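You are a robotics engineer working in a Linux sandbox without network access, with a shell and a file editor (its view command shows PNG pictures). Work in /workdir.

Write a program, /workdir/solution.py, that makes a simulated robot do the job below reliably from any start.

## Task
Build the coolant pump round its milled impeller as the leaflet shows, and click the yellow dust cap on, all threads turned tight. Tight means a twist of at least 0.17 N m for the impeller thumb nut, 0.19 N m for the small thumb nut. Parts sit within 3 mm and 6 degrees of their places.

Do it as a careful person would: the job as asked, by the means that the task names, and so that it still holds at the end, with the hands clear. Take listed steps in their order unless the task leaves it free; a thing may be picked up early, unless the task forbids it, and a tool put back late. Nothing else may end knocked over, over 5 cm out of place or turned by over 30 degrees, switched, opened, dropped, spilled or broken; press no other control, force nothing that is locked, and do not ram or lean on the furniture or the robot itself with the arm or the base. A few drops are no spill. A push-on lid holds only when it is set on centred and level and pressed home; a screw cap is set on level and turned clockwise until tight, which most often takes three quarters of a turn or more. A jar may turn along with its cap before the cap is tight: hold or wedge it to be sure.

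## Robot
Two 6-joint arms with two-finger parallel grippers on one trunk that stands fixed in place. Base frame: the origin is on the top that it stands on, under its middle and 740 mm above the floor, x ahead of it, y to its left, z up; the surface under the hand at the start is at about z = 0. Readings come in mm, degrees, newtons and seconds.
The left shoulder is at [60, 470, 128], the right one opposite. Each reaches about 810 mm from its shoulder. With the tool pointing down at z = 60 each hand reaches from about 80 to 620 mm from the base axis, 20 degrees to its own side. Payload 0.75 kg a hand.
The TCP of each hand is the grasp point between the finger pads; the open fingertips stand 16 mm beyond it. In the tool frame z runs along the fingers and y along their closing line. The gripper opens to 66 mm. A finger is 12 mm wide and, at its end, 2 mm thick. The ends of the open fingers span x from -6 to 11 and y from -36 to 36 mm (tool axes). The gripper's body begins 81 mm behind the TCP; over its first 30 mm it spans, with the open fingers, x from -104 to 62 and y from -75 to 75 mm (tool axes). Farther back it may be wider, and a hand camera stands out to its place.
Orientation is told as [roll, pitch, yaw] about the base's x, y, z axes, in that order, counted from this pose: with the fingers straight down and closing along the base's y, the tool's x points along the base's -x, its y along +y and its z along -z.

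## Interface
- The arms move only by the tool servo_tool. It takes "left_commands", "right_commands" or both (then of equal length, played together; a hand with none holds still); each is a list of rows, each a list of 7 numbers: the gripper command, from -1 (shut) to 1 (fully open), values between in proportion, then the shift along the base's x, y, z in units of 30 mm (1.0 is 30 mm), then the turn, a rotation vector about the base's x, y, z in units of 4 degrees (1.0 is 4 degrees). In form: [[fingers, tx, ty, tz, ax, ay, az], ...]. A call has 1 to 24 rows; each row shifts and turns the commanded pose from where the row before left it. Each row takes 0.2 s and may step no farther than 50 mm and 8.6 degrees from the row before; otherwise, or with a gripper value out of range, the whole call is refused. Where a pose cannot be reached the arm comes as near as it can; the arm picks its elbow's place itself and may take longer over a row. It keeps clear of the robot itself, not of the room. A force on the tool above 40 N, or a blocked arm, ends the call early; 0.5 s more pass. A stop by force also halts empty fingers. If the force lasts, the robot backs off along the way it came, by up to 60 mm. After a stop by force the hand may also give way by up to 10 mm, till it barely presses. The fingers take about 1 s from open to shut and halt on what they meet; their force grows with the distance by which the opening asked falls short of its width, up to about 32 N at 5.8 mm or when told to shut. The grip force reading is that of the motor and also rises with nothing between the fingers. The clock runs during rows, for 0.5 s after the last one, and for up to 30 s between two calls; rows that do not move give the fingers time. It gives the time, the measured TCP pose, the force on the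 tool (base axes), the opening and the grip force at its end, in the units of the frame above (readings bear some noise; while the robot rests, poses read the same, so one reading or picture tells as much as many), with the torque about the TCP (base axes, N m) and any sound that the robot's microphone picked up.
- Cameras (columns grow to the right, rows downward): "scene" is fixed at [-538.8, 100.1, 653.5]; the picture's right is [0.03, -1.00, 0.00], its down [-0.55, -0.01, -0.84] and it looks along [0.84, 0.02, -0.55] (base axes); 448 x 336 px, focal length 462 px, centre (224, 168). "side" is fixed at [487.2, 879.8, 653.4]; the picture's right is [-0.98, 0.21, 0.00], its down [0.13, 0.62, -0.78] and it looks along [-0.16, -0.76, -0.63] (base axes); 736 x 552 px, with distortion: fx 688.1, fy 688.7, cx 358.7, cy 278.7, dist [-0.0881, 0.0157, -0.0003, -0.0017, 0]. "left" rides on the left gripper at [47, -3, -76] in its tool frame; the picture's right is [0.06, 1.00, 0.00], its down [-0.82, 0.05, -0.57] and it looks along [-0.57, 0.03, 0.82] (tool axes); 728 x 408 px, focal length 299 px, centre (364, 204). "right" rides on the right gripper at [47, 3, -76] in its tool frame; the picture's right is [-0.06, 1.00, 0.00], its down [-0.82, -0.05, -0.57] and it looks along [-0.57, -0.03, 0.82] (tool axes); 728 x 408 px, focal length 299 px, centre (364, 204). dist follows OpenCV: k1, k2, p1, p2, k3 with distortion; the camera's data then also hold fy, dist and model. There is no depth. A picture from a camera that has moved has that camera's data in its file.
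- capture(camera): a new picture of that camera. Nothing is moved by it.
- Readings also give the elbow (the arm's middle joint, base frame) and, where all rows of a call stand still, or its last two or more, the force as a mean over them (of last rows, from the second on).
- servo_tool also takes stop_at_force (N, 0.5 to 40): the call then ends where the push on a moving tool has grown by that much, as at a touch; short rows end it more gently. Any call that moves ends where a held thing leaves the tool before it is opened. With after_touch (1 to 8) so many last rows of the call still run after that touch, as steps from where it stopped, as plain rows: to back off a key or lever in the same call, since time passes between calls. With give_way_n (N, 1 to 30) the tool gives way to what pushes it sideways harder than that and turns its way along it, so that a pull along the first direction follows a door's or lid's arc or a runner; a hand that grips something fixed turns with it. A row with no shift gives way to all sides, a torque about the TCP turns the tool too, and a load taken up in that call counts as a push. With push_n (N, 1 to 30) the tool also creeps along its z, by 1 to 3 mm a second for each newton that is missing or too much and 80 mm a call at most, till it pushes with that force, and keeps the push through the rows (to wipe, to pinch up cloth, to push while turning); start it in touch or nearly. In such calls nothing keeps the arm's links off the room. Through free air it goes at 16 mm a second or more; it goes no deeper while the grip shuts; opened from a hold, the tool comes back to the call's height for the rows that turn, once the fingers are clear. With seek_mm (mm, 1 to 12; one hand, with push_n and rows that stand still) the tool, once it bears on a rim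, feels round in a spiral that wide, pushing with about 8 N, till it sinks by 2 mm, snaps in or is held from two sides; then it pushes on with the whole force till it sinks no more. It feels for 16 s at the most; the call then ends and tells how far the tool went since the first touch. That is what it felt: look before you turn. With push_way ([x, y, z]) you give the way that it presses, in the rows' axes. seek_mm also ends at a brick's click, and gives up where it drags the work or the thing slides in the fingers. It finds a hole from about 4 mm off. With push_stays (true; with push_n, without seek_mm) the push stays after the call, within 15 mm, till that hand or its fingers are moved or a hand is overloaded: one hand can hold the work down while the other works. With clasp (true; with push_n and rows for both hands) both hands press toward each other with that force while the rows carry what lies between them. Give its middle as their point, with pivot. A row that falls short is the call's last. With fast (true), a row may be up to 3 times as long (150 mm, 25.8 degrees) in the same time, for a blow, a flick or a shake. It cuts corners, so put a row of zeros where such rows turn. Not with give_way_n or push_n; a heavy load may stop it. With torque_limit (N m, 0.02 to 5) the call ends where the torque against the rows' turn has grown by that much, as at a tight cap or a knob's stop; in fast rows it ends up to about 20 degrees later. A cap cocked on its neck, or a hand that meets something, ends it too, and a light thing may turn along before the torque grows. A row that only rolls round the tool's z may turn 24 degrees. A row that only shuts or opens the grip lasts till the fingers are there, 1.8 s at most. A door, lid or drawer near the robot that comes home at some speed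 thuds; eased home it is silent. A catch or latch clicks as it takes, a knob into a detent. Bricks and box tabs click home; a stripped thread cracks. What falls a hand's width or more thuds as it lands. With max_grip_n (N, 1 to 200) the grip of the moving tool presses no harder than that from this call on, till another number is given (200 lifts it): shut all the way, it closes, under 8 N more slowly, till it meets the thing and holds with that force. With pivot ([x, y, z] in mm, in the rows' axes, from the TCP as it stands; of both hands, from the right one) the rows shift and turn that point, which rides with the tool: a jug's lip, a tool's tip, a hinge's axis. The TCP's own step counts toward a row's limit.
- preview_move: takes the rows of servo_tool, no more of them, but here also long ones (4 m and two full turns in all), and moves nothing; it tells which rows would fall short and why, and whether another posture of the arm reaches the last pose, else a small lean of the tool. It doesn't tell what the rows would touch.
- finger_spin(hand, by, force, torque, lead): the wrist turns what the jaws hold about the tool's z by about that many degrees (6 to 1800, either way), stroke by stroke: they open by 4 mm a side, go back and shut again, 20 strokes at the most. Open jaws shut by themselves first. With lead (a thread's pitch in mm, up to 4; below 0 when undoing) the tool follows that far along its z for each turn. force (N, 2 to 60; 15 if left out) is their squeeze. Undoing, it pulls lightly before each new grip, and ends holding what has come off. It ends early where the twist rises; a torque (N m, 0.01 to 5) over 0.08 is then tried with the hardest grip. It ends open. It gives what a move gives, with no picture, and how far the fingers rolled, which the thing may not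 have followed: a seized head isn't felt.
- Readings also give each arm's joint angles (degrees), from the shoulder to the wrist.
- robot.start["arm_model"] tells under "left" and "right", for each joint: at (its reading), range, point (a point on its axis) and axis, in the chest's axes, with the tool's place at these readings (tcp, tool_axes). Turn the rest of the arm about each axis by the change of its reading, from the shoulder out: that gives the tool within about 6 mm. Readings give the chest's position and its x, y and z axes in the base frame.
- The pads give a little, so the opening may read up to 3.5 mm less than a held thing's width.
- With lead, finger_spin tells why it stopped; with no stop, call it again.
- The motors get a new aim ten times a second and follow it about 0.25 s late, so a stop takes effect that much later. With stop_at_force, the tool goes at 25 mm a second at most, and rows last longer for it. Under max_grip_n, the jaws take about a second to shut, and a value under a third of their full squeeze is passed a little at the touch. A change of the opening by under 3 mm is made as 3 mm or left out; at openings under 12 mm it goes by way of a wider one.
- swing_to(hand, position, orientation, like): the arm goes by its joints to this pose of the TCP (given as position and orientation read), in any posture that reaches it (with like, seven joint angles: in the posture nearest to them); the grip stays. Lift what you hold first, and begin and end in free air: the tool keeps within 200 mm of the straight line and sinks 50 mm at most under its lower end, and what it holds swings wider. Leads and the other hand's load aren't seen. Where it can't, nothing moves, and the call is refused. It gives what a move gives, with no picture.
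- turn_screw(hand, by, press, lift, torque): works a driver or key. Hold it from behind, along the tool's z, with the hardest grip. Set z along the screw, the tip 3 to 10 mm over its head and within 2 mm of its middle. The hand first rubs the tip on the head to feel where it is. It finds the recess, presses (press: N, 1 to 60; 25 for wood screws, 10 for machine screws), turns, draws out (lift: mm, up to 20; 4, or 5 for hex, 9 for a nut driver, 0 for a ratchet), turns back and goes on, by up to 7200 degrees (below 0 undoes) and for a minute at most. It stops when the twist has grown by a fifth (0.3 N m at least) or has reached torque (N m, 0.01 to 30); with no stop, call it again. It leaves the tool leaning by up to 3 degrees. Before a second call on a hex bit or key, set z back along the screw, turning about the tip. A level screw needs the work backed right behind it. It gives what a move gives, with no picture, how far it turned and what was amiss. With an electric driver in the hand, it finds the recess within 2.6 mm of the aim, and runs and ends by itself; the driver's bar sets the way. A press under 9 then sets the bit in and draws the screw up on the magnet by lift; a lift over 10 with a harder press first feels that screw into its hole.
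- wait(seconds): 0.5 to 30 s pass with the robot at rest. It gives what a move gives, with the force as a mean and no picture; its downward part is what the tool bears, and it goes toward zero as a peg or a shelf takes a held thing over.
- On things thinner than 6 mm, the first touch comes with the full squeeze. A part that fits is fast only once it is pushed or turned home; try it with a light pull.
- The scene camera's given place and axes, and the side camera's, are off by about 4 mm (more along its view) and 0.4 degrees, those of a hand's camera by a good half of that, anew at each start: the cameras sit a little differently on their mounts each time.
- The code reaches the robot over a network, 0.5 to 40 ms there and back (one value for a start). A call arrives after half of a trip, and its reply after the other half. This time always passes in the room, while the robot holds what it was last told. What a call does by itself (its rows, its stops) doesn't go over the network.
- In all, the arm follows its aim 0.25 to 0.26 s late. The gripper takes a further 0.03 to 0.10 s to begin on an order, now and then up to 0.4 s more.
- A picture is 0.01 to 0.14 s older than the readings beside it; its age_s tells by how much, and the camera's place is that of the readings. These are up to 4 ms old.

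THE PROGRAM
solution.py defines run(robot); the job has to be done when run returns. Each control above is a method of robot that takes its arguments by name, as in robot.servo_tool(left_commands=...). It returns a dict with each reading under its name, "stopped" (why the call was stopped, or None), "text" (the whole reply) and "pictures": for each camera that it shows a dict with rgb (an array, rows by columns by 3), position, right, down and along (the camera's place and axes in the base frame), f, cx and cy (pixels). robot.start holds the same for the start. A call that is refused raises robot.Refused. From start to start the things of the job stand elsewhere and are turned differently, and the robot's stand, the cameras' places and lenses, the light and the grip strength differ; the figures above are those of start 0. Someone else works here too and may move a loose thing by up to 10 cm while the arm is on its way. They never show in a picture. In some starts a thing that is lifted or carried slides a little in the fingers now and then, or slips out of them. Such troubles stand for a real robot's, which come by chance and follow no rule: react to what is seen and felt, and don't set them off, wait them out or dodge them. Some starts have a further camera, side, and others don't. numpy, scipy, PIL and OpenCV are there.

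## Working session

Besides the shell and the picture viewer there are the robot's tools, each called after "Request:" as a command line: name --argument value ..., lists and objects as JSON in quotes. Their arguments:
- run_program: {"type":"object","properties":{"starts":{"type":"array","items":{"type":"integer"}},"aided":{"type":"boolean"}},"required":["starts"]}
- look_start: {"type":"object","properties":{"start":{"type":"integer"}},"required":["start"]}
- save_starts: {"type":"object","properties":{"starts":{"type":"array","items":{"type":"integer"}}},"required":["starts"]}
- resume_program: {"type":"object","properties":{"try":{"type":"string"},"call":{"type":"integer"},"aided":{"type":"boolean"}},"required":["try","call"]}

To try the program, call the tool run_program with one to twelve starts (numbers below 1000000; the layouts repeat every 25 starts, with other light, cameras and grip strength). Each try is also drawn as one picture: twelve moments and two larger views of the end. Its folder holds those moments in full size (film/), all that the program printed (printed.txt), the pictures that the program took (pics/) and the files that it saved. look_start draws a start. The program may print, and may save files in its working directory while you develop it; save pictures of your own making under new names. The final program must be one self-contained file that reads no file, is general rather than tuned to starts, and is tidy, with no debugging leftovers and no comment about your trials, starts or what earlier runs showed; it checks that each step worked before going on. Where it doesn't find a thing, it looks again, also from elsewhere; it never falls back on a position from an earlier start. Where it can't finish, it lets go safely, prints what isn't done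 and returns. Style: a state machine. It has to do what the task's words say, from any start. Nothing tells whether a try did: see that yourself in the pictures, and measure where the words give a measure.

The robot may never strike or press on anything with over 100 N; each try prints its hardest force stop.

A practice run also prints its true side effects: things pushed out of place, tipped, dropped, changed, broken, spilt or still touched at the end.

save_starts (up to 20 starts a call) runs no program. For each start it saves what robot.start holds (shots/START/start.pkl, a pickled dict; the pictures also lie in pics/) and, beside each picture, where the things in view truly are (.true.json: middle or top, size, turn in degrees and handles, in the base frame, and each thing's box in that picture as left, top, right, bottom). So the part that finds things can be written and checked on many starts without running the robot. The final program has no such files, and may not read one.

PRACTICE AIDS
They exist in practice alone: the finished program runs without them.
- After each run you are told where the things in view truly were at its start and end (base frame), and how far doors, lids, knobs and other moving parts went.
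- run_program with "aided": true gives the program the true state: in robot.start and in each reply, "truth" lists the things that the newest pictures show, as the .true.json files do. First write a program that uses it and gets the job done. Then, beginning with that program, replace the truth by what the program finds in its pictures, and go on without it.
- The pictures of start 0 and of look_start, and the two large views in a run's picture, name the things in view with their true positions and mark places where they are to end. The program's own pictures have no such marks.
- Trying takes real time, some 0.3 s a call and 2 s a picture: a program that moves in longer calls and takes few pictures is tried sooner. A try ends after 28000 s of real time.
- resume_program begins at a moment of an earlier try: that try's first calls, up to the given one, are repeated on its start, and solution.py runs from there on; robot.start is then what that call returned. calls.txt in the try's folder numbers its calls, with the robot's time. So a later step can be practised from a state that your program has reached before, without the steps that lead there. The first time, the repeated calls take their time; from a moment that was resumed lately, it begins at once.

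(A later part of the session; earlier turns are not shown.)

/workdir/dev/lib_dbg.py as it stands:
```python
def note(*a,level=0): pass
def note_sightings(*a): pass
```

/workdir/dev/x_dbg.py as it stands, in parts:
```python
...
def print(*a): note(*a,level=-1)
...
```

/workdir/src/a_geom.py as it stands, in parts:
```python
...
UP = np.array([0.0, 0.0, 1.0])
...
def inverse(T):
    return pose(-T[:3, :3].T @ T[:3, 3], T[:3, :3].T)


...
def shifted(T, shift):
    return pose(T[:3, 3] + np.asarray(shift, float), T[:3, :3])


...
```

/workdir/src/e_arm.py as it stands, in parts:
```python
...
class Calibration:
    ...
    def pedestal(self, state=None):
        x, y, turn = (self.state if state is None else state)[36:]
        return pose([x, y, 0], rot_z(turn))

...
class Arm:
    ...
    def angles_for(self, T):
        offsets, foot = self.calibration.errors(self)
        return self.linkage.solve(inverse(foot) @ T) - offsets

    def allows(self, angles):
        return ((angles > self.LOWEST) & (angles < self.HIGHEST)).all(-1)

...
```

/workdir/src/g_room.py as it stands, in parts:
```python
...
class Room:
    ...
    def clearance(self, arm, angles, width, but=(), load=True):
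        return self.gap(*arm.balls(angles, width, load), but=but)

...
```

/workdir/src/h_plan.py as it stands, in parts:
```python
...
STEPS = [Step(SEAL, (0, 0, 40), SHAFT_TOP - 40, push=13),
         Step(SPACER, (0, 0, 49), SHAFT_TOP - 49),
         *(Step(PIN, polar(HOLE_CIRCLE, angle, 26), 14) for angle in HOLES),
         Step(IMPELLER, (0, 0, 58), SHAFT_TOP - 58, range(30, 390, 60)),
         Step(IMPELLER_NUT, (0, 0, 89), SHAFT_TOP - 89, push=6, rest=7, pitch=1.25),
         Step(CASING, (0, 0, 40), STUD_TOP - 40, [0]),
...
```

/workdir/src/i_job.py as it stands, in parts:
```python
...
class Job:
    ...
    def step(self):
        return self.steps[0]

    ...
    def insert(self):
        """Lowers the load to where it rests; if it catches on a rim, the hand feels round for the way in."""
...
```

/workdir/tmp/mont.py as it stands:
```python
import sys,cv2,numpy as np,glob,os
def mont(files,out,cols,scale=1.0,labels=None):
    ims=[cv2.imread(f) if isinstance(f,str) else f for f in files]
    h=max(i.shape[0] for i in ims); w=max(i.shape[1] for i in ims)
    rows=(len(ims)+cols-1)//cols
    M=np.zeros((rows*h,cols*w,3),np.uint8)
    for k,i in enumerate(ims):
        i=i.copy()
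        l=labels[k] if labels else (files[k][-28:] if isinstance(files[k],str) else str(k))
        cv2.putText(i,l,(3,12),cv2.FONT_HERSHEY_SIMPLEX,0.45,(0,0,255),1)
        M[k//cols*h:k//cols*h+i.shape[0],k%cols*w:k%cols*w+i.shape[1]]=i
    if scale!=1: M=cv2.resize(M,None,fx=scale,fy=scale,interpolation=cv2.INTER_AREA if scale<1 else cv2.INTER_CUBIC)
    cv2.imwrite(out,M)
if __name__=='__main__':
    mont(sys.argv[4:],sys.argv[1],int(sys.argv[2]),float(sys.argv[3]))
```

```bash
cd /workdir; sed -n 271,512p src/i_job.py
```

```text
                if arm.reaches([T @ pose(-30 * UP), T]):
                    return self.pick
                self.planner.banned.append((arm, T))
                continue
            self.arm, hover, arm.opening = arm, T, arm.OPEN
            self.travel(arm, self.planner.hover(arm, self.thing, T))
            seen = [thing for thing in self.room.observe(arm.look()) if thing.kind is kind and thing.likeness > 0.42]
            if not seen:
                break
            if self.thing not in seen and self.thing in self.room.things and kind is not NUT:
                self.room.forget(self.thing)
            self.thing = min(seen, key=lambda thing: norm(thing.T[:3, 3] - self.thing.T[:3, 3]))
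        else:
            return self.approach
        self.room.forget(self.thing)
        return self.find

    def pick(self):
        arm, thing, kind = self.arm, self.thing, self.step.kind
        self.attempt(f"gripping the {kind.name}", 8)
        tip, deep = tip_for(kind), kind.height - kind.grip_z

        def short_of_grasp(distance):
            return thing.T @ self.grasp @ pose(-distance * UP)

        arm.opening = opening_for(kind)
        arm.glide(short_of_grasp(deep + 32))
        arm.glide(short_of_grasp(deep + 22))
        self.sink(arm, short_of_grasp(deep + 10), tip)
        picture = arm.look()
        start = inverse(picture.camera) @ thing.T
        spread = (2, 2, 0.5, 2, 2, 0.1) if kind is PIN else (5, 5, 1.5, 0.4, 0.4, 5 if kind.period else 0.1)
        screens = [(other.kind.shape, inverse(picture.camera) @ other.T) for other in self.room.things if other.kind is HOLDER]
        fit = picture.search(kind.shape, start, spread, 6, screens=screens)
        note(f"  spot share {fit.share:.2f}", step_between(start, fit.T), level=1)  #dbg
        if fit.share < 0.4:
            return self.approach
        thing.T = picture.camera @ fit.T if kind is PIN else level(picture.camera @ fit.T)
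        for distance in (deep + 3, deep / 2 + 1, 2.5, 0.3):
            self.sink(arm, short_of_grasp(distance), tip, 0.3)
        miss = step_between(short_of_grasp(0), arm.pose)
        note("  at grasp", miss, level=1)  #dbg
        if norm(arm.miss(short_of_grasp(0), tip)) > 3.5 or not self.take_hold():
            arm.grip(opening_for(kind))
            arm.glide(short_of_grasp(deep + 30))
            return self.approach
        arm.rise(arm.pose[2, 3] + 50, 8)
        self.see_load(arm, arm.look())
        return self.align if self.direct else self.set_down

    def set_down(self):
        """Puts the load on a free piece of the table, to take it anew from there."""
        arm = self.arm
        self.attempt(f"moving the {self.step.kind.name}", 5)
        thing, place = arm.load, self.planner.resting_place(arm, self.step)
        if place is None:
            raise GiveUp("there is no free place on the table")
        self.seat = None
        self.travel(arm, pose(UP * 50) @ place @ inverse(arm.held))
        self.see_load(arm, arm.look())
        arm.glide(pose(UP * 22) @ place @ inverse(arm.held))
        self.lower(lambda: -UP * (arm.pose @ arm.held)[2, 3], 50, min(arm.push, 6) + 6)
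        T = level(arm.pose @ arm.held)
        note("  set down at", T[:3, 3], arm.push)  #dbg
        thing.T = pose(T[:3, 3] * [1, 1, 0], T[:3, :3] if thing.kind.period else None)
        self.let_go(opening_for(thing.kind) - 4)
        self.room.things.append(thing)
        self.thing = thing
        return self.approach

    def align(self):
        """Brings the load just over what guides it, watching the pedestal on the way down."""
        arm, step = self.arm, self.step
        self.attempt(f"lining up the {step.kind.name}", 10)
        costs = self.planner.seat_costs(arm, step, inverse(arm.held)[None])[0]
        if costs.min() > NEVER / 2 or step.pitch and abs(arm.held[2, 2]) < np.cos(np.radians(4)):
            return self.set_down
        self.seat = step.seats[costs.argmin()]
        self.travel(arm, self.over_seat(max(step.entry + 40, STUD_TOP + 20 - self.seat[2, 3])))
        picture = arm.look()
        self.see_load(arm, picture)
        self.calibration.pedestal_nudged()
        if not self.see_pedestal(arm, picture, 15):
            self.calibration.pedestal_anew(self.pedestal.T)
            if not self.see_pedestal(arm, picture, 80, least=0.4):
                return self.find_pedestal
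        arm.glide(self.over_seat(step.entry + 28))
        arm.glide(self.over_seat(step.entry + 20))
        for height in (14, 9, 5, 2):
            self.sink(arm, self.over_seat(step.entry + height), arm.held[:3, 3])
            if height < 10:
                picture = arm.look()
                if height == 5:
                    self.see_load(arm, picture)
                if not self.see_pedestal(arm, picture):
                    return self.back_off
            note("  off", height, (self.off_seat() - UP * (step.entry + height)) @ rot_z(arm.angles[0]), rotvec((arm.pose @ inverse(self.over_seat(0)))[:3, :3]), level=1 if height == 2 else 2)  #dbg
        return self.insert if norm(self.off_seat()[:2]) < 1.15 + 0.1 * self.tries[f"lining up the {step.kind.name}"] else self.back_off

    def back_off(self):
        self.arm.rise(self.over_seat(self.step.entry + 38)[2, 3], 6)
        return self.align

    def insert(self):
        """Lowers the load to where it rests; if it catches on a rim, the hand feels round for the way in."""
        arm, step = self.arm, self.step
        limit, slack = min(arm.push, 6) + step.push, min(3.2, (step.entry - step.rest) / 2 + 0.3)
        for last in (False, True):
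            self.lower(lambda: -self.off_seat() + UP * step.rest, step.entry - step.rest, limit)
            if self.off_seat()[2] < step.rest + slack:
                self.fast = arm.heard("snap")
                return self.screw if step.pitch else self.press if step.kind is CAP and not self.fast else self.release
            if not last:
                arm.seek(step.push + 4)
                note("  sought", self.off_seat(), arm.reply[arm.hand + "_ft_force"], arm.reply["text"][:400])  #dbg
        return self.back_off

    def screw(self):
        """Turns a nut down, stroke by stroke and slowly toward the end, till it is tight."""
        arm, step, kind = self.arm, self.step, self.step.kind
        arm.load, easy = None, 360 * step.rest / step.pitch
        for _ in range(16):
            start, free = arm.angles[5], True
            for end, pace in ((min(start + easy - self.turned, 150), 23), (150, 5)):
                if free and end > arm.angles[5] + 5:
                    free = arm.twist(end - arm.angles[5], pace, torque_limit=0.12)
            self.turned += arm.angles[5] - start
            note(f"  stroke {self.turned:.0f} tip", carry(inverse(self.pedestal.T @ self.seat) @ arm.pose, tip_for(kind)), f"j6 {arm.angles[5]:.0f} w {arm.width} Tq {arm.torque:.2f}", arm.reply[arm.hand + "_ft_force"], arm.slack, level=1)  #dbg
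            if abs(arm.width - kind.width + 1) > 4:
                raise Trouble(f"the fingers have lost the {kind.name}")
            if (not free or arm.torque > 0.12) and self.tighten():
                self.fast = True
                return self.release
            arm.ease()
            arm.grip(kind.width + 9)
            arm.twist(-150 - arm.angles[5])
            tip = carry(inverse(self.pedestal.T @ self.seat) @ arm.pose, tip_for(kind))
            height = max(step.rest * (1 - self.turned / easy), 0) + kind.grip_z
            way = (self.pedestal.T @ self.seat)[:3, :3] @ (UP * height - tip)
            if norm(way[:2]) > 2.5 or tip[2] < 0.5:
                note("  recentre", way, level=1)  #dbg
                arm.glide(shifted(arm.pose, way * [1, 1, 0.5]))
            elif way[2] < -2.5:
                note("  follow down", way, level=1)  #dbg
                arm.creep(way)
            arm.grip(0)
        raise GiveUp(f"the {kind.name} does not get tight")

    def tighten(self):
        """Turns on in small steps while the twist grows. Tells whether it has reached its mark."""
        arm, last = self.arm, 0.0
        for count in range(16):
            if arm.angles[5] > 165:
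                break
            arm.twist(2.5)
            twist, last = (arm.torque + last) / 2, arm.torque
            note(f"  tighten j6 {arm.angles[5]:.1f} Tq {arm.torque:.3f}", level=1)  #dbg
            if twist > self.TIGHT or count == 15 and twist > 0.21:
                return True
            if count > 3 and twist < 0.07:
                break
        return False

    def press(self):
        """Lets the cap go and pushes it home with the shut fingertips."""
        arm, kind = self.arm, self.step.kind
        note("  cap rests", self.off_seat())  #dbg
        top = carry(self.pedestal.T @ self.seat, UP * kind.height)
        self.let_go(let_go_at(kind))
        arm.grip(0)
        arm.glide(shifted(arm.pose, top + 18 * UP - carry(arm.pose, TIP)))
        self.lower(lambda: top - carry(arm.pose, TIP), 6, 32)
        self.fast = arm.heard("snap") or carry(arm.pose, TIP)[2] < top[2] + 2.3
        return self.release

    def release(self):
        self.let_go(let_go_at(self.step.kind))
        return self.check

    def check(self):
        """Looks, from elsewhere too if need be, whether the part sits on its seat."""
        arm, step, kind = self.arm, self.step, self.step.kind
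        for angles in [None, *self.planner.pedestal_views(arm)[:3]]:
            if angles is not None:
                arm.opening = arm.OPEN
                self.travel(arm, angles)
            picture = arm.look()
            self.calibration.pedestal_nudged()
            T = self.see_seated(picture) if self.see_pedestal(arm, picture, 15) else None
            if T is not None:
                break
        else:
            self.last_place, self.seat, self.fast = self.pedestal.T[:3, 3], None, False
            return self.find
        note_truth(self)  #dbg
        if T[2, 3] > self.seat[2, 3] + 3.5 or (step.pitch or kind is CAP) and not self.fast:
            self.thing.T = T
            return self.retake
        self.pedestal.kind.shape = self.pedestal.kind.shape.joined(kind.shape, bearing(self.seat[:3, 0]), self.seat[2, 3], self.seat[:2, 3], 0.5)
        self.steps.pop(0)
        return self.next_step

    def retake(self):
        """Grips a part anew that is on the pedestal but not home."""
        arm, kind = self.arm, self.step.kind
        self.attempt(f"seating the {kind.name}", 4)
        T, deep = self.thing.T @ self.grasp, kind.height - kind.grip_z
        arm.opening, self.fast = let_go_at(kind) + 2, False
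        self.travel(arm, shifted(T, UP * max(deep + 35, 150 - T[2, 3])))
        self.see_pedestal(arm, arm.look(), 15)
        arm.glide(shifted(T, UP * (deep + 20)))
        for height in (deep + 10, deep + 3, deep / 2 + 1, 2.5, 0.3):
            self.sink(arm, shifted(T, UP * height), tip_for(kind), 0.3)
        return self.insert if self.take_hold() else self.release

    def recover(self):
        """Gets the hand into free air after trouble, and starts the step over."""
        for arm in self.arms:
            if arm.load and arm.width < 0.4 * arm.load.kind.width:
                self.last_place, arm.load = arm.pose[:3, 3], None
            if arm not in self.parked:
                if not arm.load:
                    arm.grip(max(arm.opening, arm.width + 8))
                arm.rise(max(arm.pose[2, 3] + 20, 150))
        if self.pedestal.T is None or not all(arm.calibrated for arm in self.arms):
            return self.find_pedestal
        return self.align if self.arm and self.arm.load else self.find if self.seat is None else self.check

    def finish(self):
        for arm in self.arms:
            self.park(arm)

    def stand_down(self):
        """Puts down what is held and clears the hands, as far as that can be done."""
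        self.tries.clear()
        for action in [self.set_down] * bool(self.arm and self.arm.load) + [self.recover, self.finish]:
            with contextlib.suppress(Trouble, GiveUp, self.robot.Refused):
                action()


def run(robot):
    Job(robot).run()
```

```bash
cd /workdir; dev/lg 018_start0 0 | head -150
```

```text
[0] == set_up shaft seal t=0
[0] leaflet [481. -51.] -136.00 1.3396436
[0] == find_pedestal shaft seal t=0
[6] == calibrate shaft seal t=0
[13] offsets left [ 0.2 -0.2  0.2 -2.7  0.8 -4.1] [ 267.1  115.  -136. ]
[21] offsets right [-0.3  0.1  0.1 -0.5  2.1 -3.5] [ 272.3  117.9 -135.1]
[21] == next_step shaft seal t=0
[21] == find shaft seal t=0
[21] == approach shaft seal t=0
[21]  plan left lean -16 direct True cost 11 [-27.6  49.6  53.1   1.7  60.5   8. ] [608.9 192.   -0.1]
[25] == pick shaft seal t=0
[29] == approach shaft seal t=0
[29]  plan left lean -16 direct True cost 10 [-27.9  48.7  54.6   1.8  59.9   7.6] [604.8 190.8   1.3]
[34] == pick shaft seal t=0
[46] == align shaft seal t=0
[57] == insert shaft seal t=0
[72] == release shaft seal t=87
[76] == check shaft seal t=92
[77]  CHECK shaft seal share 0.13 n 60 [ 0.7  1.1 60.2 -0.2  0.1  0. ] seat 0.00 others 0.13
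[79]  CHECK shaft seal share 0.91 n 34 [ 0.3 -0.   0.2 -0.  -0.  -0. ] seat 0.91 others 0.84
[79]    truth shaft seal [ 0.  0. 45.] [40.0, 49.0] tilt 0 ped [276.0, 120.0] -135.00
[79] == next_step bronze spacer t=0
[79] == find bronze spacer t=0
[79] == approach bronze spacer t=0
[79]  plan left lean 0 direct True cost 5 [-80.2  27.5  93.4   2.8  58.5  -0.1] [141.9  33.3  -3. ]
[82] == pick bronze spacer t=0
[94] == align bronze spacer t=0
[105] == insert bronze spacer t=0
[117] == release bronze spacer t=130
[120] == check bronze spacer t=134
[121]  CHECK bronze spacer share 0.87 n 32 [ 0.2  0.3 -0.  -0.6 -0.1 -0. ] seat 0.87 others 0.84
[121]    truth bronze spacer [ 0.  0. 54.] [49.0, 58.0] tilt 0 ped [276.0, 120.0] -135.00
[121] == next_step dowel pin t=0
[121] == find dowel pin t=0
[121] == approach dowel pin t=0
[121]  plan left lean -16 direct True cost 11 [-80.2  49.8  47.8   0.7  66.8  11.9] [ 167.4 -136.7    3.5]
[124] == pick dowel pin t=0
[136] == align dowel pin t=0
[147] == insert dowel pin t=0
[152] == release dowel pin t=164
[155] == check dowel pin t=168
[156]  CHECK dowel pin share 0.76 n 24 [ 0.  -0.1  0.1 -0.3  0.1  0. ] seat 0.76 others 0.76
[156]    truth dowel pin [-45.3  25.5  46. ] [26.0, 66.0] tilt 0 ped [276.0, 120.0] -135.00
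[156] == next_step dowel pin t=0
[156] == find dowel pin t=0
[156] == approach dowel pin t=0
[156]  plan left lean -30 direct True cost 18 [-81.5  49.6  51.9  -1.1  48.4  11.8] [ 157.2 -186.1    3.3]
[159] == pick dowel pin t=0
[171] == align dowel pin t=0
[182] == insert dowel pin t=0
[188] == release dowel pin t=200
[191] == check dowel pin t=204
[192]  CHECK dowel pin share 0.80 n 18 [ 0.3 -0.1 -0.6  0.1  0.2 -0. ] seat 0.80 others 0.33
[192]    truth dowel pin [  0.  -52.3  46. ] [26.0, 66.0] tilt 0 ped [276.0, 120.0] -135.00
[192] == next_step impeller t=0
[192] == find impeller t=0
[192] == approach impeller t=0
[192]  plan left lean 0 direct True cost 2 [ -7.6  -6.9 137.5   2.8  48.3   0.2] [305.7 440.8  -1.3]
[195] == pick impeller t=0
[207] == align impeller t=0
[209]   load share 0.73 [ 0.2  0.  -3.8  0.7  0.   0.4] w 18.20
[218] == insert impeller t=0
[229] == release impeller t=239
[232] == check impeller t=243
[233]  CHECK impeller share 0.68 n 65 [-0.2 -0.1 -0.2  0.1  0.   0.3] seat 0.68 others 0.41
[233]    truth milled impeller [ 0.  0. 73.] [58.0, 89.0] tilt 0 ped [276.0, 120.0] -135.00
[233] == next_step impeller thumb nut t=0
[233] == find impeller thumb nut t=0
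[233] == approach impeller thumb nut t=0
[233]  plan left lean 0 direct True cost 3 [-33.1  20.8 103.7   2.9  54.6   2. ] [406.5 252.   -1.6]
[236] == pick impeller thumb nut t=0
[248] == align impeller thumb nut t=0
[259] == insert impeller thumb nut t=0
[261] == screw impeller thumb nut t=268
[301] == release impeller thumb nut t=349
[304] == check impeller thumb nut t=352
[305]  CHECK impeller thumb nut share 0.76 n 39 [ 0.  -0.3 -0.2 -0.1  0.1  0. ] seat 0.76 others 0.63
[305]    truth impeller thumb nut [ 0.  0. 99.] [89.0, 110.0] tilt 0 ped [276.0, 120.0] -135.00
[305] == next_step casing t=0
[305] == find casing t=0
[305] == approach casing t=0
[305]  plan left lean -8 direct True cost 11 [-42.8  44.   57.8   1.6  69.5  13.9] [508.5 107.1  -0.7]
[309] == pick casing t=0
[321] == align casing t=0
[332] == back_off casing t=0
[333] == align casing t=378
[344] == insert casing t=0
[358] == release casing t=400
[361] == check casing t=404
[362]  CHECK casing share 0.88 n 104 [-0.6 -0.2 -0.8  0.  -0.1  0.1] seat 0.88 others 0.19
[362]    truth pump casing [ 1.4 -0.  60. ] [40.0, 80.0] tilt 0 ped [276.0, 120.0] -135.00
[362] == next_step inlet cover t=0
[362] == find inlet cover t=0
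[362] == approach inlet cover t=0
[362]  plan left lean -8 direct True cost 5 [-69.5  46.1  55.3   4.   70.   -3.6] [274.2 -65.8   0.1]
[365] == pick inlet cover t=0
[377] == align inlet cover t=0
[388] == insert inlet cover t=0
[395] == release inlet cover t=434
[398] == check inlet cover t=438
[399]  CHECK inlet cover share 0.86 n 88 [ 0.2 -0.2 -0.1  0.  -0.   0.6] seat 0.86 others 0.27
[399]    truth inlet cover [-0.7 12.  99. ] [80.0, 118.0] tilt 0 ped [276.0, 120.0] -135.00
[399] == next_step small thumb nut t=0
[399] == find small thumb nut t=0
[399] == approach small thumb nut t=0
[399]  plan left lean 0 direct True cost 3 [-74.6   4.6 127.5   2.9  47.2   5.3] [146.3 177.   -0.4]
[402] == pick small thumb nut t=0
[414] == align small thumb nut t=0
[425] == insert small thumb nut t=0
[428] == screw small thumb nut t=463
[467] == release small thumb nut t=538
[470] == check small thumb nut t=542
[471]  CHECK small thumb nut share 0.82 n 54 [ 0.   0.2  1.6 -0.6  0.4  0. ] seat 0.82 others 0.82
[471]    truth small thumb nut [ 0.  52.3 96. ] [88.0, 104.0] tilt 0 ped [276.0, 120.0] -135.00
[471] == next_step small thumb nut t=0
[471] == find small thumb nut t=0
[471] == approach small thumb nut t=0
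[471]  plan left lean 0 direct True cost 4 [-90.6  19.2 105.6   2.8  54.6   4.4] [62.4 69.6 -0.4]
[475] == pick small thumb nut t=0
[487] == align small thumb nut t=0
[499] == insert small thumb nut t=0
[502] == screw small thumb nut t=572
[541] == release small thumb nut t=648
[544] == check small thumb nut t=652
[545]  CHECK small thumb nut share 0.86 n 55 [-0.   0.1  1.7  0.5  0.3 -0. ] seat 0.86 others 0.86
[545]    truth small thumb nut [-45.3 -26.9  96. ] [88.0, 104.0] tilt 0 ped [276.0, 120.0] -135.00
[545] == next_step small thumb nut t=0
[545] == find small thumb nut t=0
[545] == approach small thumb nut t=0
[545]  plan left lean 0 direct True cost 2 [-94.3  -4.8 139.5   2.9  45.    0.6] [ 45.5 223.7  -0.2]
[549] == pick small thumb nut t=0
[561] == align small thumb nut t=0
[572] == insert small thumb nut t=0
[576] == screw small thumb nut t=681
[615] == release small thumb nut t=756
[618] == check small thumb nut t=760
[619]  CHECK small thumb nut share 0.83 n 54 [ 0.1 -0.1  1.1 -0.2  0.6 -0. ] seat 0.83 others 0.84
[619]    truth small thumb nut [ 45.3 -26.9  96. ] [88.0, 104.0] tilt 0 ped [276.0, 120.0] -135.00
[619] == next_step dust cap t=0
[619] == find dust cap t=0
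[619] == approach dust cap t=0
[619]  plan left lean -8 direct True cost 4 [-90.9  43.9  63.    2.9  64.7   4.2] [ 59.5 -93.6   0.9]
[623] == pick dust cap t=0
[635] == align dust cap t=0
[646] == insert dust cap t=0
[655] == press dust cap t=793
[655]   cap rests [ 1.  -1.8 -8.1]
[657] SOUND ['heard: snap']
[675] == release dust cap t=813
[678] == check dust cap t=817
```

```bash
cd /workdir; dev/lg 018_start23 1 | tail -90; ls runs/018_start23 | head -40; cat runs/018_start23/printed.txt | tail
```

```text
[168]   load share 0.68 [0.  0.1 0.1 0.2 0.1 0. ] w 6.70
[168] == align dowel pin t=0
[170]   load first 0.54 other 0.75 [-0.  -0.  -0.1  1.7  1.   0. ]
[170]   load share 0.75 [ 0.1 -0.2 -0.1  1.8  1.   0. ] w 6.70
[170]   pedestal True share 0.93 n 7 [ 2.4 -0.1 -0.   0.5 -0.7 -0.6]
[177]   load share 0.78 [ 0.1  0.1 -0.   0.2 -0.1  0. ] w 6.70
[179]   off 2 [-0.4 -0.2 -3.7] [ 0.  -0.3 -0.4]
[179] == insert dowel pin t=0
[189]   lower 3.00 [ 0.8 -0.1 -0. ] [7.0, 15.2, 8.8]
[189] == release dowel pin t=210
[192] == check dowel pin t=214
[193]   pedestal True share 0.83 n 18 [ 0.4  0.1  0.1 -0.1  0.1  0.1]
[193]  CHECK dowel pin share 0.78 n 16 [ 0.3 -0.1 -0.1  0.5  0.1 -0. ] seat 0.78 others 0.38
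[193]    truth dowel pin [-45.  26.  46.] [26.0, 66.0] tilt 0 ped [310.0, 80.0] -90.00
[193] == next_step dowel pin t=0
[193] == find dowel pin t=0
[193] == search dowel pin t=0
[196]   sees dowel-holder 228,-256 0.88/0.3, small-nut 185,-3 0.83/0.4, small-nut 290,221 0.79/0.4, small-nut 379,-231 0.58/0.3, dust-cap 455,-33 0.49/0.3, impeller-nut 199,219 0.52/0.4
[196]   sees dowel-holder 231,-270 0.94/0.5, casing-casing 434,265 0.81/0.5, inlet-cover 298,-83 0.81/0.5, small-nut 290,213 0.88/0.5, small-nut 186,-13 0.86/0.5, small-nut 381,-244 0.83/0.5, dust-cap
[198]   sees impeller-impeller 163,352 0.88/1.0, casing-casing 439,262 0.72/1.2, small-nut 190,-14 0.76/0.6, impeller-nut 203,210 0.65/0.9
[201]   sees inlet-cover 301,-84 0.83/0.9, casing-casing 440,264 0.81/0.5, small-nut 190,-14 0.82/0.8, small-nut 385,-247 0.78/1.2, impeller-nut 204,213 0.67/0.6, small-nut 297,212 0.46/0.6
[204]   sees casing-casing 439,263 0.80/1.1, dust-cap 462,-46 0.86/1.0
[207]   sees 
[210]   sees inlet-cover 300,-84 0.77/0.7, dowel-holder 232,-272 0.79/0.9, small-nut 190,-14 0.85/0.7, impeller-nut 203,213 0.68/0.5
[213]   sees casing-casing 439,263 0.84/0.8, small-nut 296,212 0.79/1.0, impeller-nut 203,211 0.63/1.2
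[216]   sees inlet-cover 301,-84 0.85/0.7, dust-cap 462,-46 0.91/0.6, small-nut 385,-247 0.81/0.8, small-nut 191,-16 0.79/0.6
[219]   sees 
[221]   sees inlet-cover 302,-86 0.81/0.6, small-nut 190,-17 0.82/0.6, small-nut 295,210 0.78/0.6, impeller-nut 204,209 0.64/0.7
[224]   sees dowel-holder 234,-273 0.74/0.7, small-nut 384,-247 0.84/0.8, small-nut 190,-15 0.73/0.6
[226]   sees dowel-holder 234,-273 0.80/0.8, dust-cap 463,-46 0.84/1.0, small-nut 385,-247 0.84/1.0
[230]   sees 
[235]   sees 
[239]   sees inlet-cover 302,-84 0.86/0.8, dowel-holder 234,-271 0.78/0.6, dust-cap 463,-47 0.75/0.8, small-nut 385,-248 0.76/0.6
[242]   sees 
[245]   sees 
[247]   sees impeller-impeller 162,353 0.90/0.7, impeller-nut 202,211 0.66/0.6
[250]   sees small-nut 188,-16 0.77/0.6
[250] == search dowel pin t=0
[253]   sees dowel-holder 228,-256 0.86/0.3, small-nut 186,-4 0.84/0.4, small-nut 290,221 0.79/0.4, small-nut 379,-231 0.61/0.3, dust-cap 455,-33 0.49/0.3, impeller-nut 199,219 0.52/0.4
[253]   sees dowel-holder 231,-270 0.94/0.5, casing-casing 434,264 0.80/0.5, inlet-cover 298,-83 0.80/0.5, small-nut 290,213 0.89/0.5, small-nut 186,-13 0.87/0.5, small-nut 381,-244 0.83/0.5, dust-cap
[255]   sees casing-casing 439,262 0.83/0.7, dust-cap 463,-48 0.85/0.6, small-nut 296,211 0.79/0.9, impeller-nut 203,210 0.63/1.0
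[258]   sees inlet-cover 301,-84 0.83/0.9, casing-casing 440,263 0.80/0.5, small-nut 190,-14 0.84/0.8, small-nut 384,-248 0.80/1.2, impeller-nut 204,211 0.66/0.6, small-nut 296,210 0.49/0.6
[261]   sees casing-casing 439,263 0.81/1.1, dust-cap 462,-47 0.90/1.0
[263]   sees impeller-impeller 163,350 0.83/1.1, small-nut 191,-17 0.82/0.7, shaft-seal 333,-129 0.37/0.5
[266]   sees inlet-cover 301,-85 0.77/0.7, dowel-holder 233,-273 0.80/0.9, small-nut 190,-15 0.83/0.7, impeller-nut 203,211 0.65/0.5
[268]   sees inlet-cover 301,-84 0.83/1.1, dowel-holder 232,-273 0.88/1.0, small-nut 384,-248 0.82/0.8, dowel-pin 239,-297 0.30/1.0, dowel-pin 226,-249 0.30/1.0
[268] == find dowel pin t=0
[268] == approach dowel pin t=0
[268]  plan right lean -16 direct True cost 7 [ 52.1 -12.6 143.2   3.8  33.4 -10.9] [ 225.5 -248.5    3.5]
[270]   sees dowel-holder 233,-273 0.92/1.5, inlet-cover 301,-84 0.81/0.9
[270] == find dowel pin t=0
[270] == search dowel pin t=0
[273]   sees dowel-holder 228,-256 0.86/0.3, small-nut 185,-3 0.80/0.4, small-nut 290,221 0.78/0.4, small-nut 379,-231 0.61/0.3, impeller-nut 199,219 0.52/0.4, dust-cap 455,-33 0.45/0.3
[273]   sees dowel-holder 231,-270 0.94/0.5, inlet-cover 298,-83 0.82/0.5, casing-casing 434,264 0.80/0.5, small-nut 290,213 0.89/0.5, small-nut 186,-13 0.86/0.5, small-nut 381,-244 0.83/0.5, dust-cap
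[275]   sees dowel-holder 233,-272 0.93/1.0, inlet-cover 302,-84 0.84/0.8, small-nut 191,-14 0.84/0.7, small-nut 385,-247 0.81/0.9, impeller-nut 204,213 0.67/0.5, dowel-pin 226,-248 0.40/1.0
[275] == find dowel pin t=0
[275] == approach dowel pin t=0
[275]  plan right lean -16 direct True cost 7 [ 51.8 -13.7 144.6   4.4  31.2 -11.6] [ 226.4 -248.5    4.2]
[277]   sees dowel-holder 233,-273 0.90/1.5, inlet-cover 301,-84 0.79/0.9
[277] == find dowel pin t=0
[277] == search dowel pin t=0
[280]   sees dowel-holder 228,-256 0.85/0.3, small-nut 185,-3 0.81/0.4, small-nut 290,221 0.80/0.4, small-nut 378,-230 0.61/0.3, impeller-nut 199,219 0.52/0.4, dust-cap 455,-33 0.46/0.3
[280]   sees dowel-holder 231,-270 0.94/0.5, inlet-cover 298,-83 0.81/0.5, casing-casing 434,264 0.80/0.5, small-nut 290,213 0.90/0.5, small-nut 186,-13 0.86/0.5, small-nut 381,-244 0.83/0.5, dust-cap
[282]   sees dowel-holder 233,-272 0.93/1.0, dust-cap 462,-46 0.91/0.6, small-nut 385,-247 0.80/0.8, dowel-pin 239,-296 0.30/1.0, dowel-pin 226,-248 0.30/1.0
[282] == find dowel pin t=0
[282] == approach dowel pin t=0
[282]  plan right lean -16 direct True cost 6 [ 44.3 -18.  148.1   0.3  33.6  -1.1] [ 239.4 -296.3    3.5]
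[284]   sees dowel-holder 233,-272 0.88/1.4, inlet-cover 301,-85 0.77/0.8, small-nut 385,-247 0.76/0.9
[284] == find dowel pin t=0
[284] == search dowel pin t=0
[287]   sees dowel-holder 228,-256 0.87/0.3, small-nut 185,-4 0.82/0.4, small-nut 290,221 0.79/0.4, small-nut 379,-231 0.61/0.3, impeller-nut 199,219 0.51/0.4, dust-cap 455,-33 0.45/0.3
[287]   sees dowel-holder 231,-270 0.93/0.5, casing-casing 434,264 0.80/0.5, inlet-cover 298,-83 0.80/0.5, small-nut 291,213 0.87/0.5, small-nut 186,-13 0.87/0.5, small-nut 381,-244 0.83/0.5, dust-cap
[289]   sees dowel-holder 233,-273 0.92/1.0, dust-cap 463,-46 0.89/0.6, small-nut 385,-247 0.83/0.8, dowel-pin 240,-297 0.30/1.0, dowel-pin 226,-249 0.30/1.0
[289] == find dowel pin t=0
[289] == approach dowel pin t=0
[289]  plan right lean -16 direct True cost 6 [ 44.2 -18.1 148.1   0.3  33.7  -1.2] [ 239.6 -296.7    3.8]
[291]   sees dowel-holder 233,-272 0.87/1.4, inlet-cover 301,-85 0.75/0.8, small-nut 385,-247 0.75/0.9
[291] == find dowel pin t=0
[291] == search dowel pin t=0
[294]   sees dowel-holder 228,-256 0.87/0.3, small-nut 185,-3 0.87/0.4, small-nut 290,221 0.78/0.4, small-nut 379,-231 0.61/0.3, impeller-nut 199,219 0.52/0.4, dust-cap 455,-33 0.47/0.3
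[294]   sees dowel-holder 231,-270 0.93/0.5, inlet-cover 298,-83 0.82/0.5, casing-casing 434,264 0.80/0.5, small-nut 290,213 0.90/0.5, small-nut 186,-13 0.87/0.5, small-nut 381,-244 0.83/0.5, dust-cap
[296]   sees dowel-holder 232,-272 0.93/1.0, dust-cap 462,-46 0.92/0.6, small-nut 384,-247 0.83/0.8, dowel-pin 239,-296 0.30/1.0, dowel-pin 226,-248 0.30/1.0
[296] == find dowel pin t=0
[296] == approach dowel pin t=0
[296]  plan right lean -16 direct True cost 6 [ 44.4 -18.1 148.2   0.2  33.6  -0.9] [ 239.1 -296.4    3.4]
[298]   sees dowel-holder 233,-272 0.88/1.4, inlet-cover 300,-85 0.78/0.8, small-nut 385,-247 0.71/0.9
[298] == find dowel pin t=0
[298] == search dowel pin t=0
[298] Giving up: finding the dowel pin has failed 6 times
[301] Not done: dowel pin, impeller, impeller thumb nut, casing, inlet cover, small thumb nut, small thumb nut, small thumb nut, dust cap
calls.txt
cams.pkl
ck_0.pkl
ck_110.pkl
ck_111.pkl
ck_115.pkl
ck_127.pkl
ck_135.pkl
ck_156.pkl
ck_168.pkl
ck_179.pkl
ck_192.pkl
ck_193.pkl
ck_21.pkl
ck_25.pkl
ck_37.pkl
ck_48.pkl
ck_66.pkl
ck_67.pkl
ck_73.pkl
ck_85.pkl
ck_96.pkl
film
film.png
joints.pkl
log.txt
pics
printed.txt
solution.py
[298] Giving up: finding the dowel pin has failed 6 times
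[301] Not done: dowel pin, impeller, impeller thumb nut, casing, inlet cover, small thumb nut, small thumb nut, small thumb nut, dust cap
calls 301 cpu 53
```

```bash
cd /workdir; dev/lg 018_start23 1 | sed -n '/next_step dowel/,/== search/p' | head -70 | cut -c1-170; echo; dev/lg 018_start2 1 | sed -n '/next_step dowel/,/== search/p' | head -70 | cut -c1-170; dev/lg 018_start0 2 | sed -n '/insert dust cap/,$p' | cut -c1-150
```

```text
[111] == next_step dowel pin t=0
[111] == find dowel pin t=0
[111] == approach dowel pin t=0
[111]  plan right lean -30 direct True cost 26 [ 49.9 -18.2 152.8  18.8  16.5 -26.4] [ 227.1 -245.4    4.5]
[114]   sees dowel-holder 233,-270 0.77/1.6, dowel-pin 240,-295 0.80/1.6, dowel-pin 227,-246 0.81/1.6
[114]  plan right lean -30 direct True cost 21 [ 50.5 -18.2 152.8  16.   16.4 -23.4] [ 227.  -246.3    3.8]
[115] == pick dowel pin t=0
[119]   spot share 0.78 [ 0.1  0.4 -0.   0.2 -0.2  0. ]
[123]   at grasp [-0.5 -0.2 -0.3  0.   1.  -0. ]
[125]   load share 0.43 [-0.1 -0.1  0.1 -0.   0.2 -0. ] w 6.40
[127]   load share 0.80 [-0.  -0.3  0.  -0.3 -0.1  0. ] w 6.40
[127] == align dowel pin t=0
[129]   load share 0.73 [ 0.   0.  -0.  -0.2 -0.1 -0. ] w 6.40
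[129]   pedestal True share 0.60 n 9 [-1.3  0.4  1.4 -1.  -0.7  0.4]
[134]   pedestal False share 0.29 n 70 [ 0.7 -0.1  0.3  0.  -0.3 -0.2]
[134] == back_off dowel pin t=0
[135] == align dowel pin t=153
[135] == set_down dowel pin t=153
[137]   load share 0.77 [ 0.1 -0.   0.  -0.2 -0.1 -0. ] w 6.40
[146]   lower 3.00 [ 0.   0.  -0.9] [-0.1, -3.0, 14.5]
[146]   set down at [107.3  17.9  -0.9] 14.50
[149] == approach dowel pin t=169
[149]  plan left lean 0 direct True cost 1 [-83.8  26.3  88.8  -0.7  66.1   4.4] [107.3  17.9  -0. ]
[152]   sees 
[152] == find dowel pin t=0
[152] == approach dowel pin t=0
[152]  plan right lean -30 direct True cost 24 [ 44.7 -24.8 157.7   0.7  17.4  -0.6] [ 240.  -294.7    3.8]
[155]   sees dowel-holder 234,-271 0.84/1.5, small-nut 386,-247 0.72/0.9, dowel-pin 240,-295 0.77/1.5
[155]  plan right lean -30 direct True cost 20 [ 44.2 -24.9 157.6   2.3  17.5  -2.8] [ 240.4 -294.7    4.4]
[156] == pick dowel pin t=0
[160]   spot share 0.69 [-0.  -0.  -0.  -0.  -0.1  0. ]
[164]   at grasp [ 0.  -0.3  0.5 -0.   0.2 -0.3]
[166]   load share 0.43 [ 0.1 -0.1 -0.1  0.3  0.1  0. ] w 6.70
[168]   load share 0.68 [0.  0.1 0.1 0.2 0.1 0. ] w 6.70
[168] == align dowel pin t=0
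[170]   load first 0.54 other 0.75 [-0.  -0.  -0.1  1.7  1.   0. ]
[170]   load share 0.75 [ 0.1 -0.2 -0.1  1.8  1.   0. ] w 6.70
[170]   pedestal True share 0.93 n 7 [ 2.4 -0.1 -0.   0.5 -0.7 -0.6]
[177]   load share 0.78 [ 0.1  0.1 -0.   0.2 -0.1  0. ] w 6.70
[179]   off 2 [-0.4 -0.2 -3.7] [ 0.  -0.3 -0.4]
[179] == insert dowel pin t=0
[189]   lower 3.00 [ 0.8 -0.1 -0. ] [7.0, 15.2, 8.8]
[189] == release dowel pin t=210
[192] == check dowel pin t=214
[193]   pedestal True share 0.83 n 18 [ 0.4  0.1  0.1 -0.1  0.1  0.1]
[193]  CHECK dowel pin share 0.78 n 16 [ 0.3 -0.1 -0.1  0.5  0.1 -0. ] seat 0.78 others 0.38
[193]    truth dowel pin [-45.  26.  46.] [26.0, 66.0] tilt 0 ped [310.0, 80.0] -90.00
[193] == next_step dowel pin t=0
[193] == find dowel pin t=0
[193] == search dowel pin t=0

[135] == next_step dowel pin t=0
[135] == find dowel pin t=0
[135] == approach dowel pin t=0
[135]  plan right lean -16 direct True cost 11 [ 97.3  -6.1 136.2   1.6  35.5 -12.4] [  13.6 -160.5    4.1]
[139]   sees dowel-holder 2,-185 0.81/1.6, small-nut 70,62 0.66/0.8, dowel-pin -11,-206 0.65/1.6, dowel-pin 14,-163 0.70/1.6
[139]  plan right lean -16 direct True cost 7 [ 97.1  -6.4 136.6   2.1  35.6 -13.8] [  14.1 -163.1    3.8]
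[140] == pick dowel pin t=0
[144]   spot share 0.74 [ 0.   0.  -0.1 -0.4  0.1  0. ]
[148]   at grasp [-1.   0.6 -0.9 -0.1 -0.3  0.3]
[150]   load share 0.33 [ 0.  -0.   0.  -0.   0.1  0. ] w 6.40
[152]   load first 0.51 other 0.64 [-0.3 -0.2  2.4  2.3 -2.4  0.1]
[152]   load share 0.64 [-0.2 -0.3  2.4  2.2 -2.5  0.1] w 6.40
[152] == align dowel pin t=0
[152] == set_down dowel pin t=0
[154]   load first 0.52 other 0.52 [ 0.1  0.  -0.2 -0.1  0.1  0.1]
[154]   load share 0.52 [ 0.  -0.1 -0.  -0.  -0.1 -0. ] w 6.40
[162]   lower 3.00 [0.  0.  1.3] [0.1, 4.5, 15.5]
[162]   set down at [104.   21.    1.3] 15.50
[165] == approach dowel pin t=170
[165]  plan left lean 0 direct True cost 1 [-85.5  25.8  89.9   0.7  62.2  -5.5] [104.  21.   0.]
[168]   sees inlet-cover 136,-78 0.82/1.1, dust-cap 124,-267 0.96/0.8, small-nut 71,61 0.81/1.6, small-nut 135,74 0.78/1.5
[168] == find dowel pin t=0
[168] == approach dowel pin t=0
[168]  plan right lean -16 direct True cost 11 [105.  -13.3 143.8  -1.7  35.1  -3. ] [ -11.1 -206.4    3.8]
[171]   sees dowel-holder 0,-185 0.77/1.4, bronze-spacer 180,-103 0.34/1.2, dowel-pin -12,-207 0.72/1.4
[171]  plan right lean -16 direct True cost 7 [105.3 -13.4 143.7  -1.6  35.5  -3.8] [ -12.1 -207.3    4.2]
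[172] == pick dowel pin t=0
[176]   spot share 0.71 [ 0.  -0.2 -0.1 -0.1  0.4 -0. ]
[180]   at grasp [ 0.1  0.2  1.3  0.5 -0.   0.4]
[182]   load share 0.36 [-0.1  0.1 -0.1  0.  -0.1  0. ] w 6.40
[184]   load first 0.65 other 0.84 [ 1.2  0.9 -0.3  0.9 -1.4  0.3]
[184]   load share 0.84 [ 1.3  0.7 -0.3  0.8 -1.5  0.3] w 6.40
[184] == align dowel pin t=0
[186]   load share 0.82 [-0.1 -0.2  0.1 -0.2 -0.1  0. ] w 6.80
[186]   pedestal True share 0.74 n 52 [ 0.1  1.4 -0.6  0.1 -0.   0.1]
[193]   load share 0.90 [-0.1 -0.   0.1 -0.   0.2  0. ] w 6.80
[195]   off 2 [-0.6 -0.5  1.9] [ 0.4  0.2 -0.4]
[195] == insert dowel pin t=0
[206]   lower 3.00 [ 1.3 -0.1 -0.4] [6.8, 13.8, 10.5]
[206] == release dowel pin t=212
[209] == check dowel pin t=216
[210]   pedestal True share 0.70 n 52 [ 0.3  0.2  0.  -0.1  0.   0. ]
[210]  CHECK dowel pin share 0.80 n 22 [-0.2  0.1 -0.5  0.3 -0.1 -0. ] seat 0.80 others 0.67
[210]    truth dowel pin [-45.3  25.5  46. ] [26.0, 66.0] tilt 0 ped [276.0, 49.0] -135.00
[210] == next_step dowel pin t=0
[210] == find dowel pin t=0
[210] == search dowel pin t=0
[646] == insert dust cap t=0
[647]   lower 3 [ 0.8  1.3 10.4] [2.0, -1.2, 6.0]
[648]   lower 3 [0.1 0.4 6.5] [2.4, -2.6, 5.4]
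[649]   lower 3 [-0.1 -0.1  4. ] [0.8, -1.9, 5.6]
[650]   lower 3.00 [-0.3 -0.1  1.4] [2.6, -3.9, 7.0]
[651]   lower 3.00 [ 0.2 -0.1  0.7] [1.9, -2.8, 10.8]
[652]   lower 3.00 [ 1.  -0.  -1.3] [2.2, -0.7, 13.7]
[653]   lower 3.00 [ 1.3 -0.  -1.8] [2.2, -1.6, 14.5]
[654]   lower 3.00 [ 1.7  0.  -3.8] [1.1, -0.4, 15.1]
[655]   lower 3.00 [ 2.1 -0.1 -8.1] [1.1, -1.4, 12.2]
[655] == press dust cap t=793
[655]   cap rests [ 1.  -1.8 -8.1]
[657] SOUND ['heard: snap']
[661]   lower 3 [ 0.4 -0.2 16.8] [5.3, -10.7, 3.0]
[662]   lower 3 [-0.1  0.1 14.3] [5.6, -10.6, 3.7]
[663]   lower 3 [ 0.5  0.2 13.1] [4.4, -10.0, 2.7]
[664]   lower 3 [-0.5  0.3  9.9] [6.0, -10.5, 2.6]
[665]   lower 3 [-0.1  0.4  8.4] [5.4, -7.8, 3.4]
[666]   lower 3 [-0.1 -1.2  7. ] [5.2, -6.3, 3.6]
[667]   lower 3 [-0.1 -0.3  4.6] [2.5, -7.0, 3.9]
[668]   lower 3 [-0.3 -0.3  2.6] [2.9, -5.4, 4.0]
[669]   lower 3 [-0.4 -0.3  1.8] [2.7, -6.6, 11.9]
[670]   lower 3.00 [-0.3 -0.3  1.7] [0.4, -3.2, 15.8]
[671]   lower 3.00 [-0.3 -0.3  1.7] [0.8, -2.7, 18.3]
[672]   lower 3.00 [-0.3 -0.2  1.7] [0.0, -2.2, 20.4]
[673]   lower 3.00 [-0.3 -0.2  1.8] [-1.0, 0.2, 22.8]
[674]   lower 3.00 [-0.3 -0.2  1.8] [-2.6, 3.6, 28.4]
[675]   lower 3.00 [-0.2 -0.1  1.7] [-3.8, 5.7, 33.3]
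[675] == release dust cap t=813
[678] == check dust cap t=817
[679]   pedestal True share 0.60 n 147 [-0.  -0.   0.4  0.   0.   0. ]
[679]  CHECK dust cap share 0.91 n 50 [-0.2 -0.3  1.6 -0.2  0.3 -0. ] seat 0.91 others 0.91
[679]    truth dust cap [  0.   0. 116.] [109.0, 122.0] tilt 0 ped [276.0, 120.0] -135.00
[679] == next_step  t=0
[679] == finish  t=0
[680] The pump is built.
```

View /workdir/runs/018_start0/film.png

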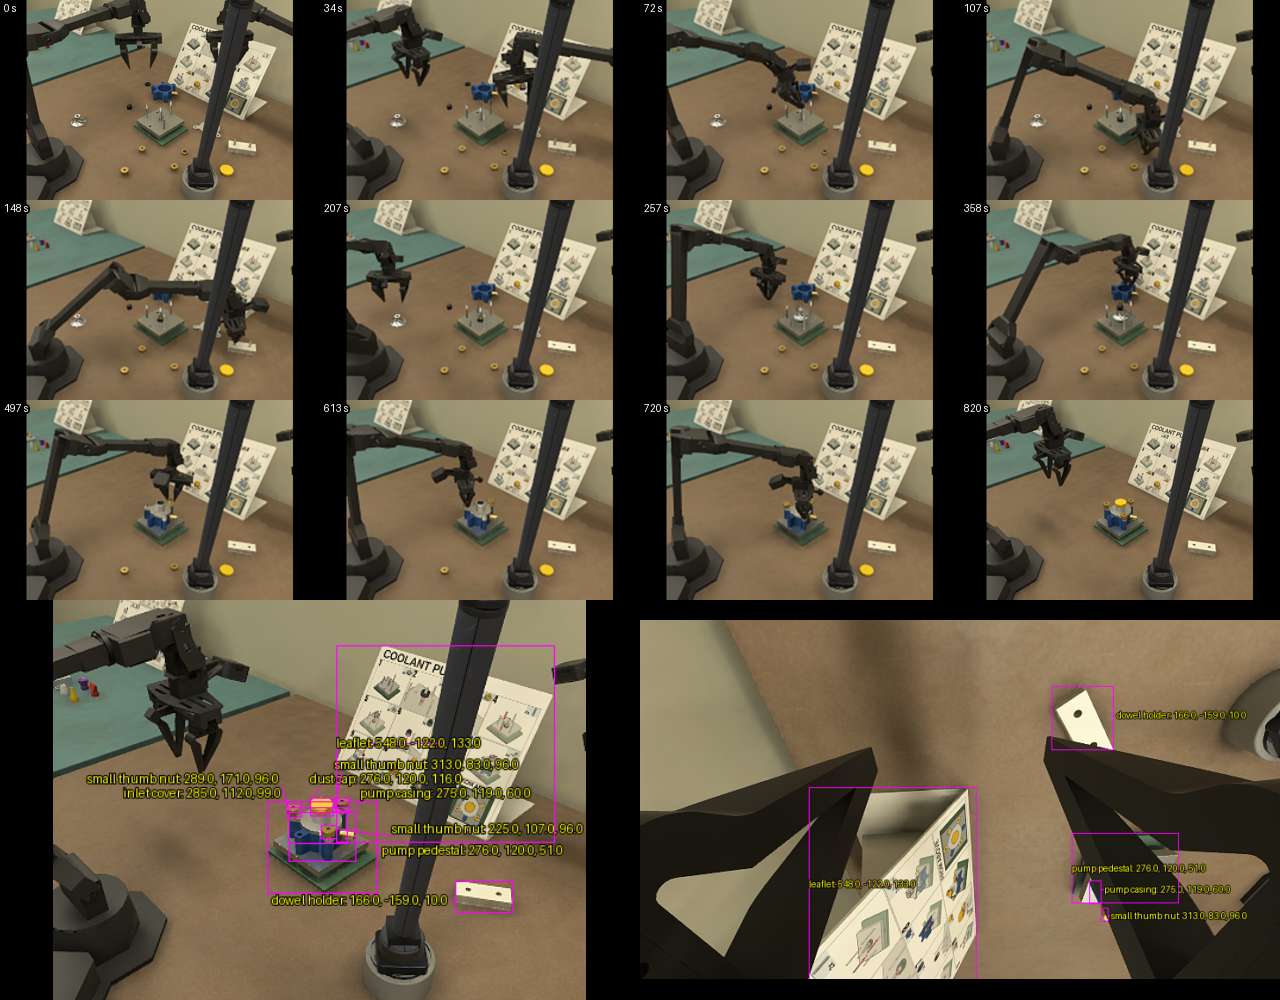

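```bash
cd /workdir; cat > dev/ck.py <<'EOF'
import sys; sys.path.insert(0,'/workdir/dev')
from lib import *
class _U(pickle.Unpickler):
    def persistent_load(s,p):
        if p[0]=='robot': return None
        if p[0]=='step': return STEPS[p[1]]
        if p[0]=='kind': return [k for k in list(globals().values()) if isinstance(k,Kind) and k.name==p[1]][0]
        return globals()[p[1]]
    def find_class(s,m,n):
        import lib
        if hasattr(lib,n) and not m.startswith(('numpy','collections','builtins')): return getattr(lib,n)
        return super().find_class(m,n)
def ck(run,n): return _U(open(f'/workdir/runs/{run}/ck_{n}.pkl','rb')).load()
EOF
cat > tmp/c1.py <<'EOF'
import sys; sys.path.insert(0,'/workdir/dev')
from ck import *
for run,n in (('018_start2',140),('018_start2',152),('018_start23',127),('018_start23',135)):
    _,tr,job,name=ck(run,n); arm,step=job.arm,job.step
    g=inverse(arm.held) if arm.load else job.grasp
    poses=job.pedestal.T@np.array(step.seats)@g
    print(run,n,name)
    for T in poses:
        ways=np.array([shifted(T,UP*h) for h in (0,12,44)]); a=arm.angles_for(ways)
        if a[:,2].min()>35: print(a[0],a[:,2].min().round(1),arm.allows(a),job.room.clearance(arm,a,16,(),False))
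EOF
python3 tmp/c1.py
```

```text
018_start2 140 pick
[ 67.97  48.5   45.54 -14.85  77.77  51.27] 37.0 [ True  True  True] [11.15 15.25 30.49]
[ 66.9   45.37  51.39 -11.82  71.91  35.47] 44.2 [ True  True  True] [ 6.33 11.76 30.18]
[65.56 43.47 54.9  -7.72 68.09 18.46] 48.3 [ True  True  True] [ 6.14 12.95 31.61]
[64.06 42.71 56.3  -2.89 66.48  0.66] 49.9 [ True  True  True] [ 5.5  12.11 30.08]
[ 62.53  43.05  55.67   2.08  67.21 -17.29] 49.2 [ True  True  True] [ 9.49 14.43 30.27]
[ 61.11  44.51  52.98   6.51  70.21 -34.67] 46.1 [ True  True  True] [12.77 19.1  32.07]
[ 59.93  47.15  48.07   9.97  75.31 -50.96] 40.2 [ True  True  True] [ 6.61 13.43 31.97]
018_start2 152 set_down
[66.07 48.53 45.36 -9.53 76.9  34.04] 36.7 [ True  True  True] [ 7.75 13.69 31.58]
[65.05 46.93 48.35 -6.25 73.84 17.66] 40.5 [ True  True  True] [ 9.55 16.22 33.69]
[63.92 46.32 49.5  -2.51 72.62  0.8 ] 41.9 [ True  True  True] [ 8.53 14.17 31.58]
[ 62.78  46.66  48.85   1.3   73.3  -16.12] 41.1 [ True  True  True] [10.12 15.24 30.88]
[ 61.72  47.98  46.39   4.75  75.83 -32.68] 38.0 [ True  True  True] [11.02 18.51 31.72]
018_start23 127 align
[ 68.93  48.91  48.01 -13.88  56.54  29.98] 41.1 [ True  True  True] [ 1.19  5.14 25.78]
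[66.33 46.93 51.74 -4.1  52.21  9.11] 45.5 [ True  True  True] [ 9.12 14.05 28.1 ]
[ 63.63  47.32  51.01   6.61  53.12 -12.86] 44.6 [ True  True  True] [ 1.39  5.31 25.91]
[ 61.13  50.16  45.64  15.52  59.14 -32.7 ] 38.2 [ True  True  True] [-5.7   2.1  26.13]
018_start23 135 set_down
[ 68.84  49.49  46.74 -13.4   57.29  29.33] 39.5 [ True  True  True] [ 1.51  5.4  26.02]
[66.27 47.54 50.43 -3.74 53.1   8.62] 43.9 [ True  True  True] [ 9.58 14.05 28.28]
[ 63.61  48.01  49.53   6.74  54.16 -13.04] 42.9 [ True  True  True] [ 1.51  5.26 25.96]
[ 61.14  51.04  43.8   15.42  60.37 -32.57] 35.8 [ True  True  True] [-5.57  2.3  26.27]
```

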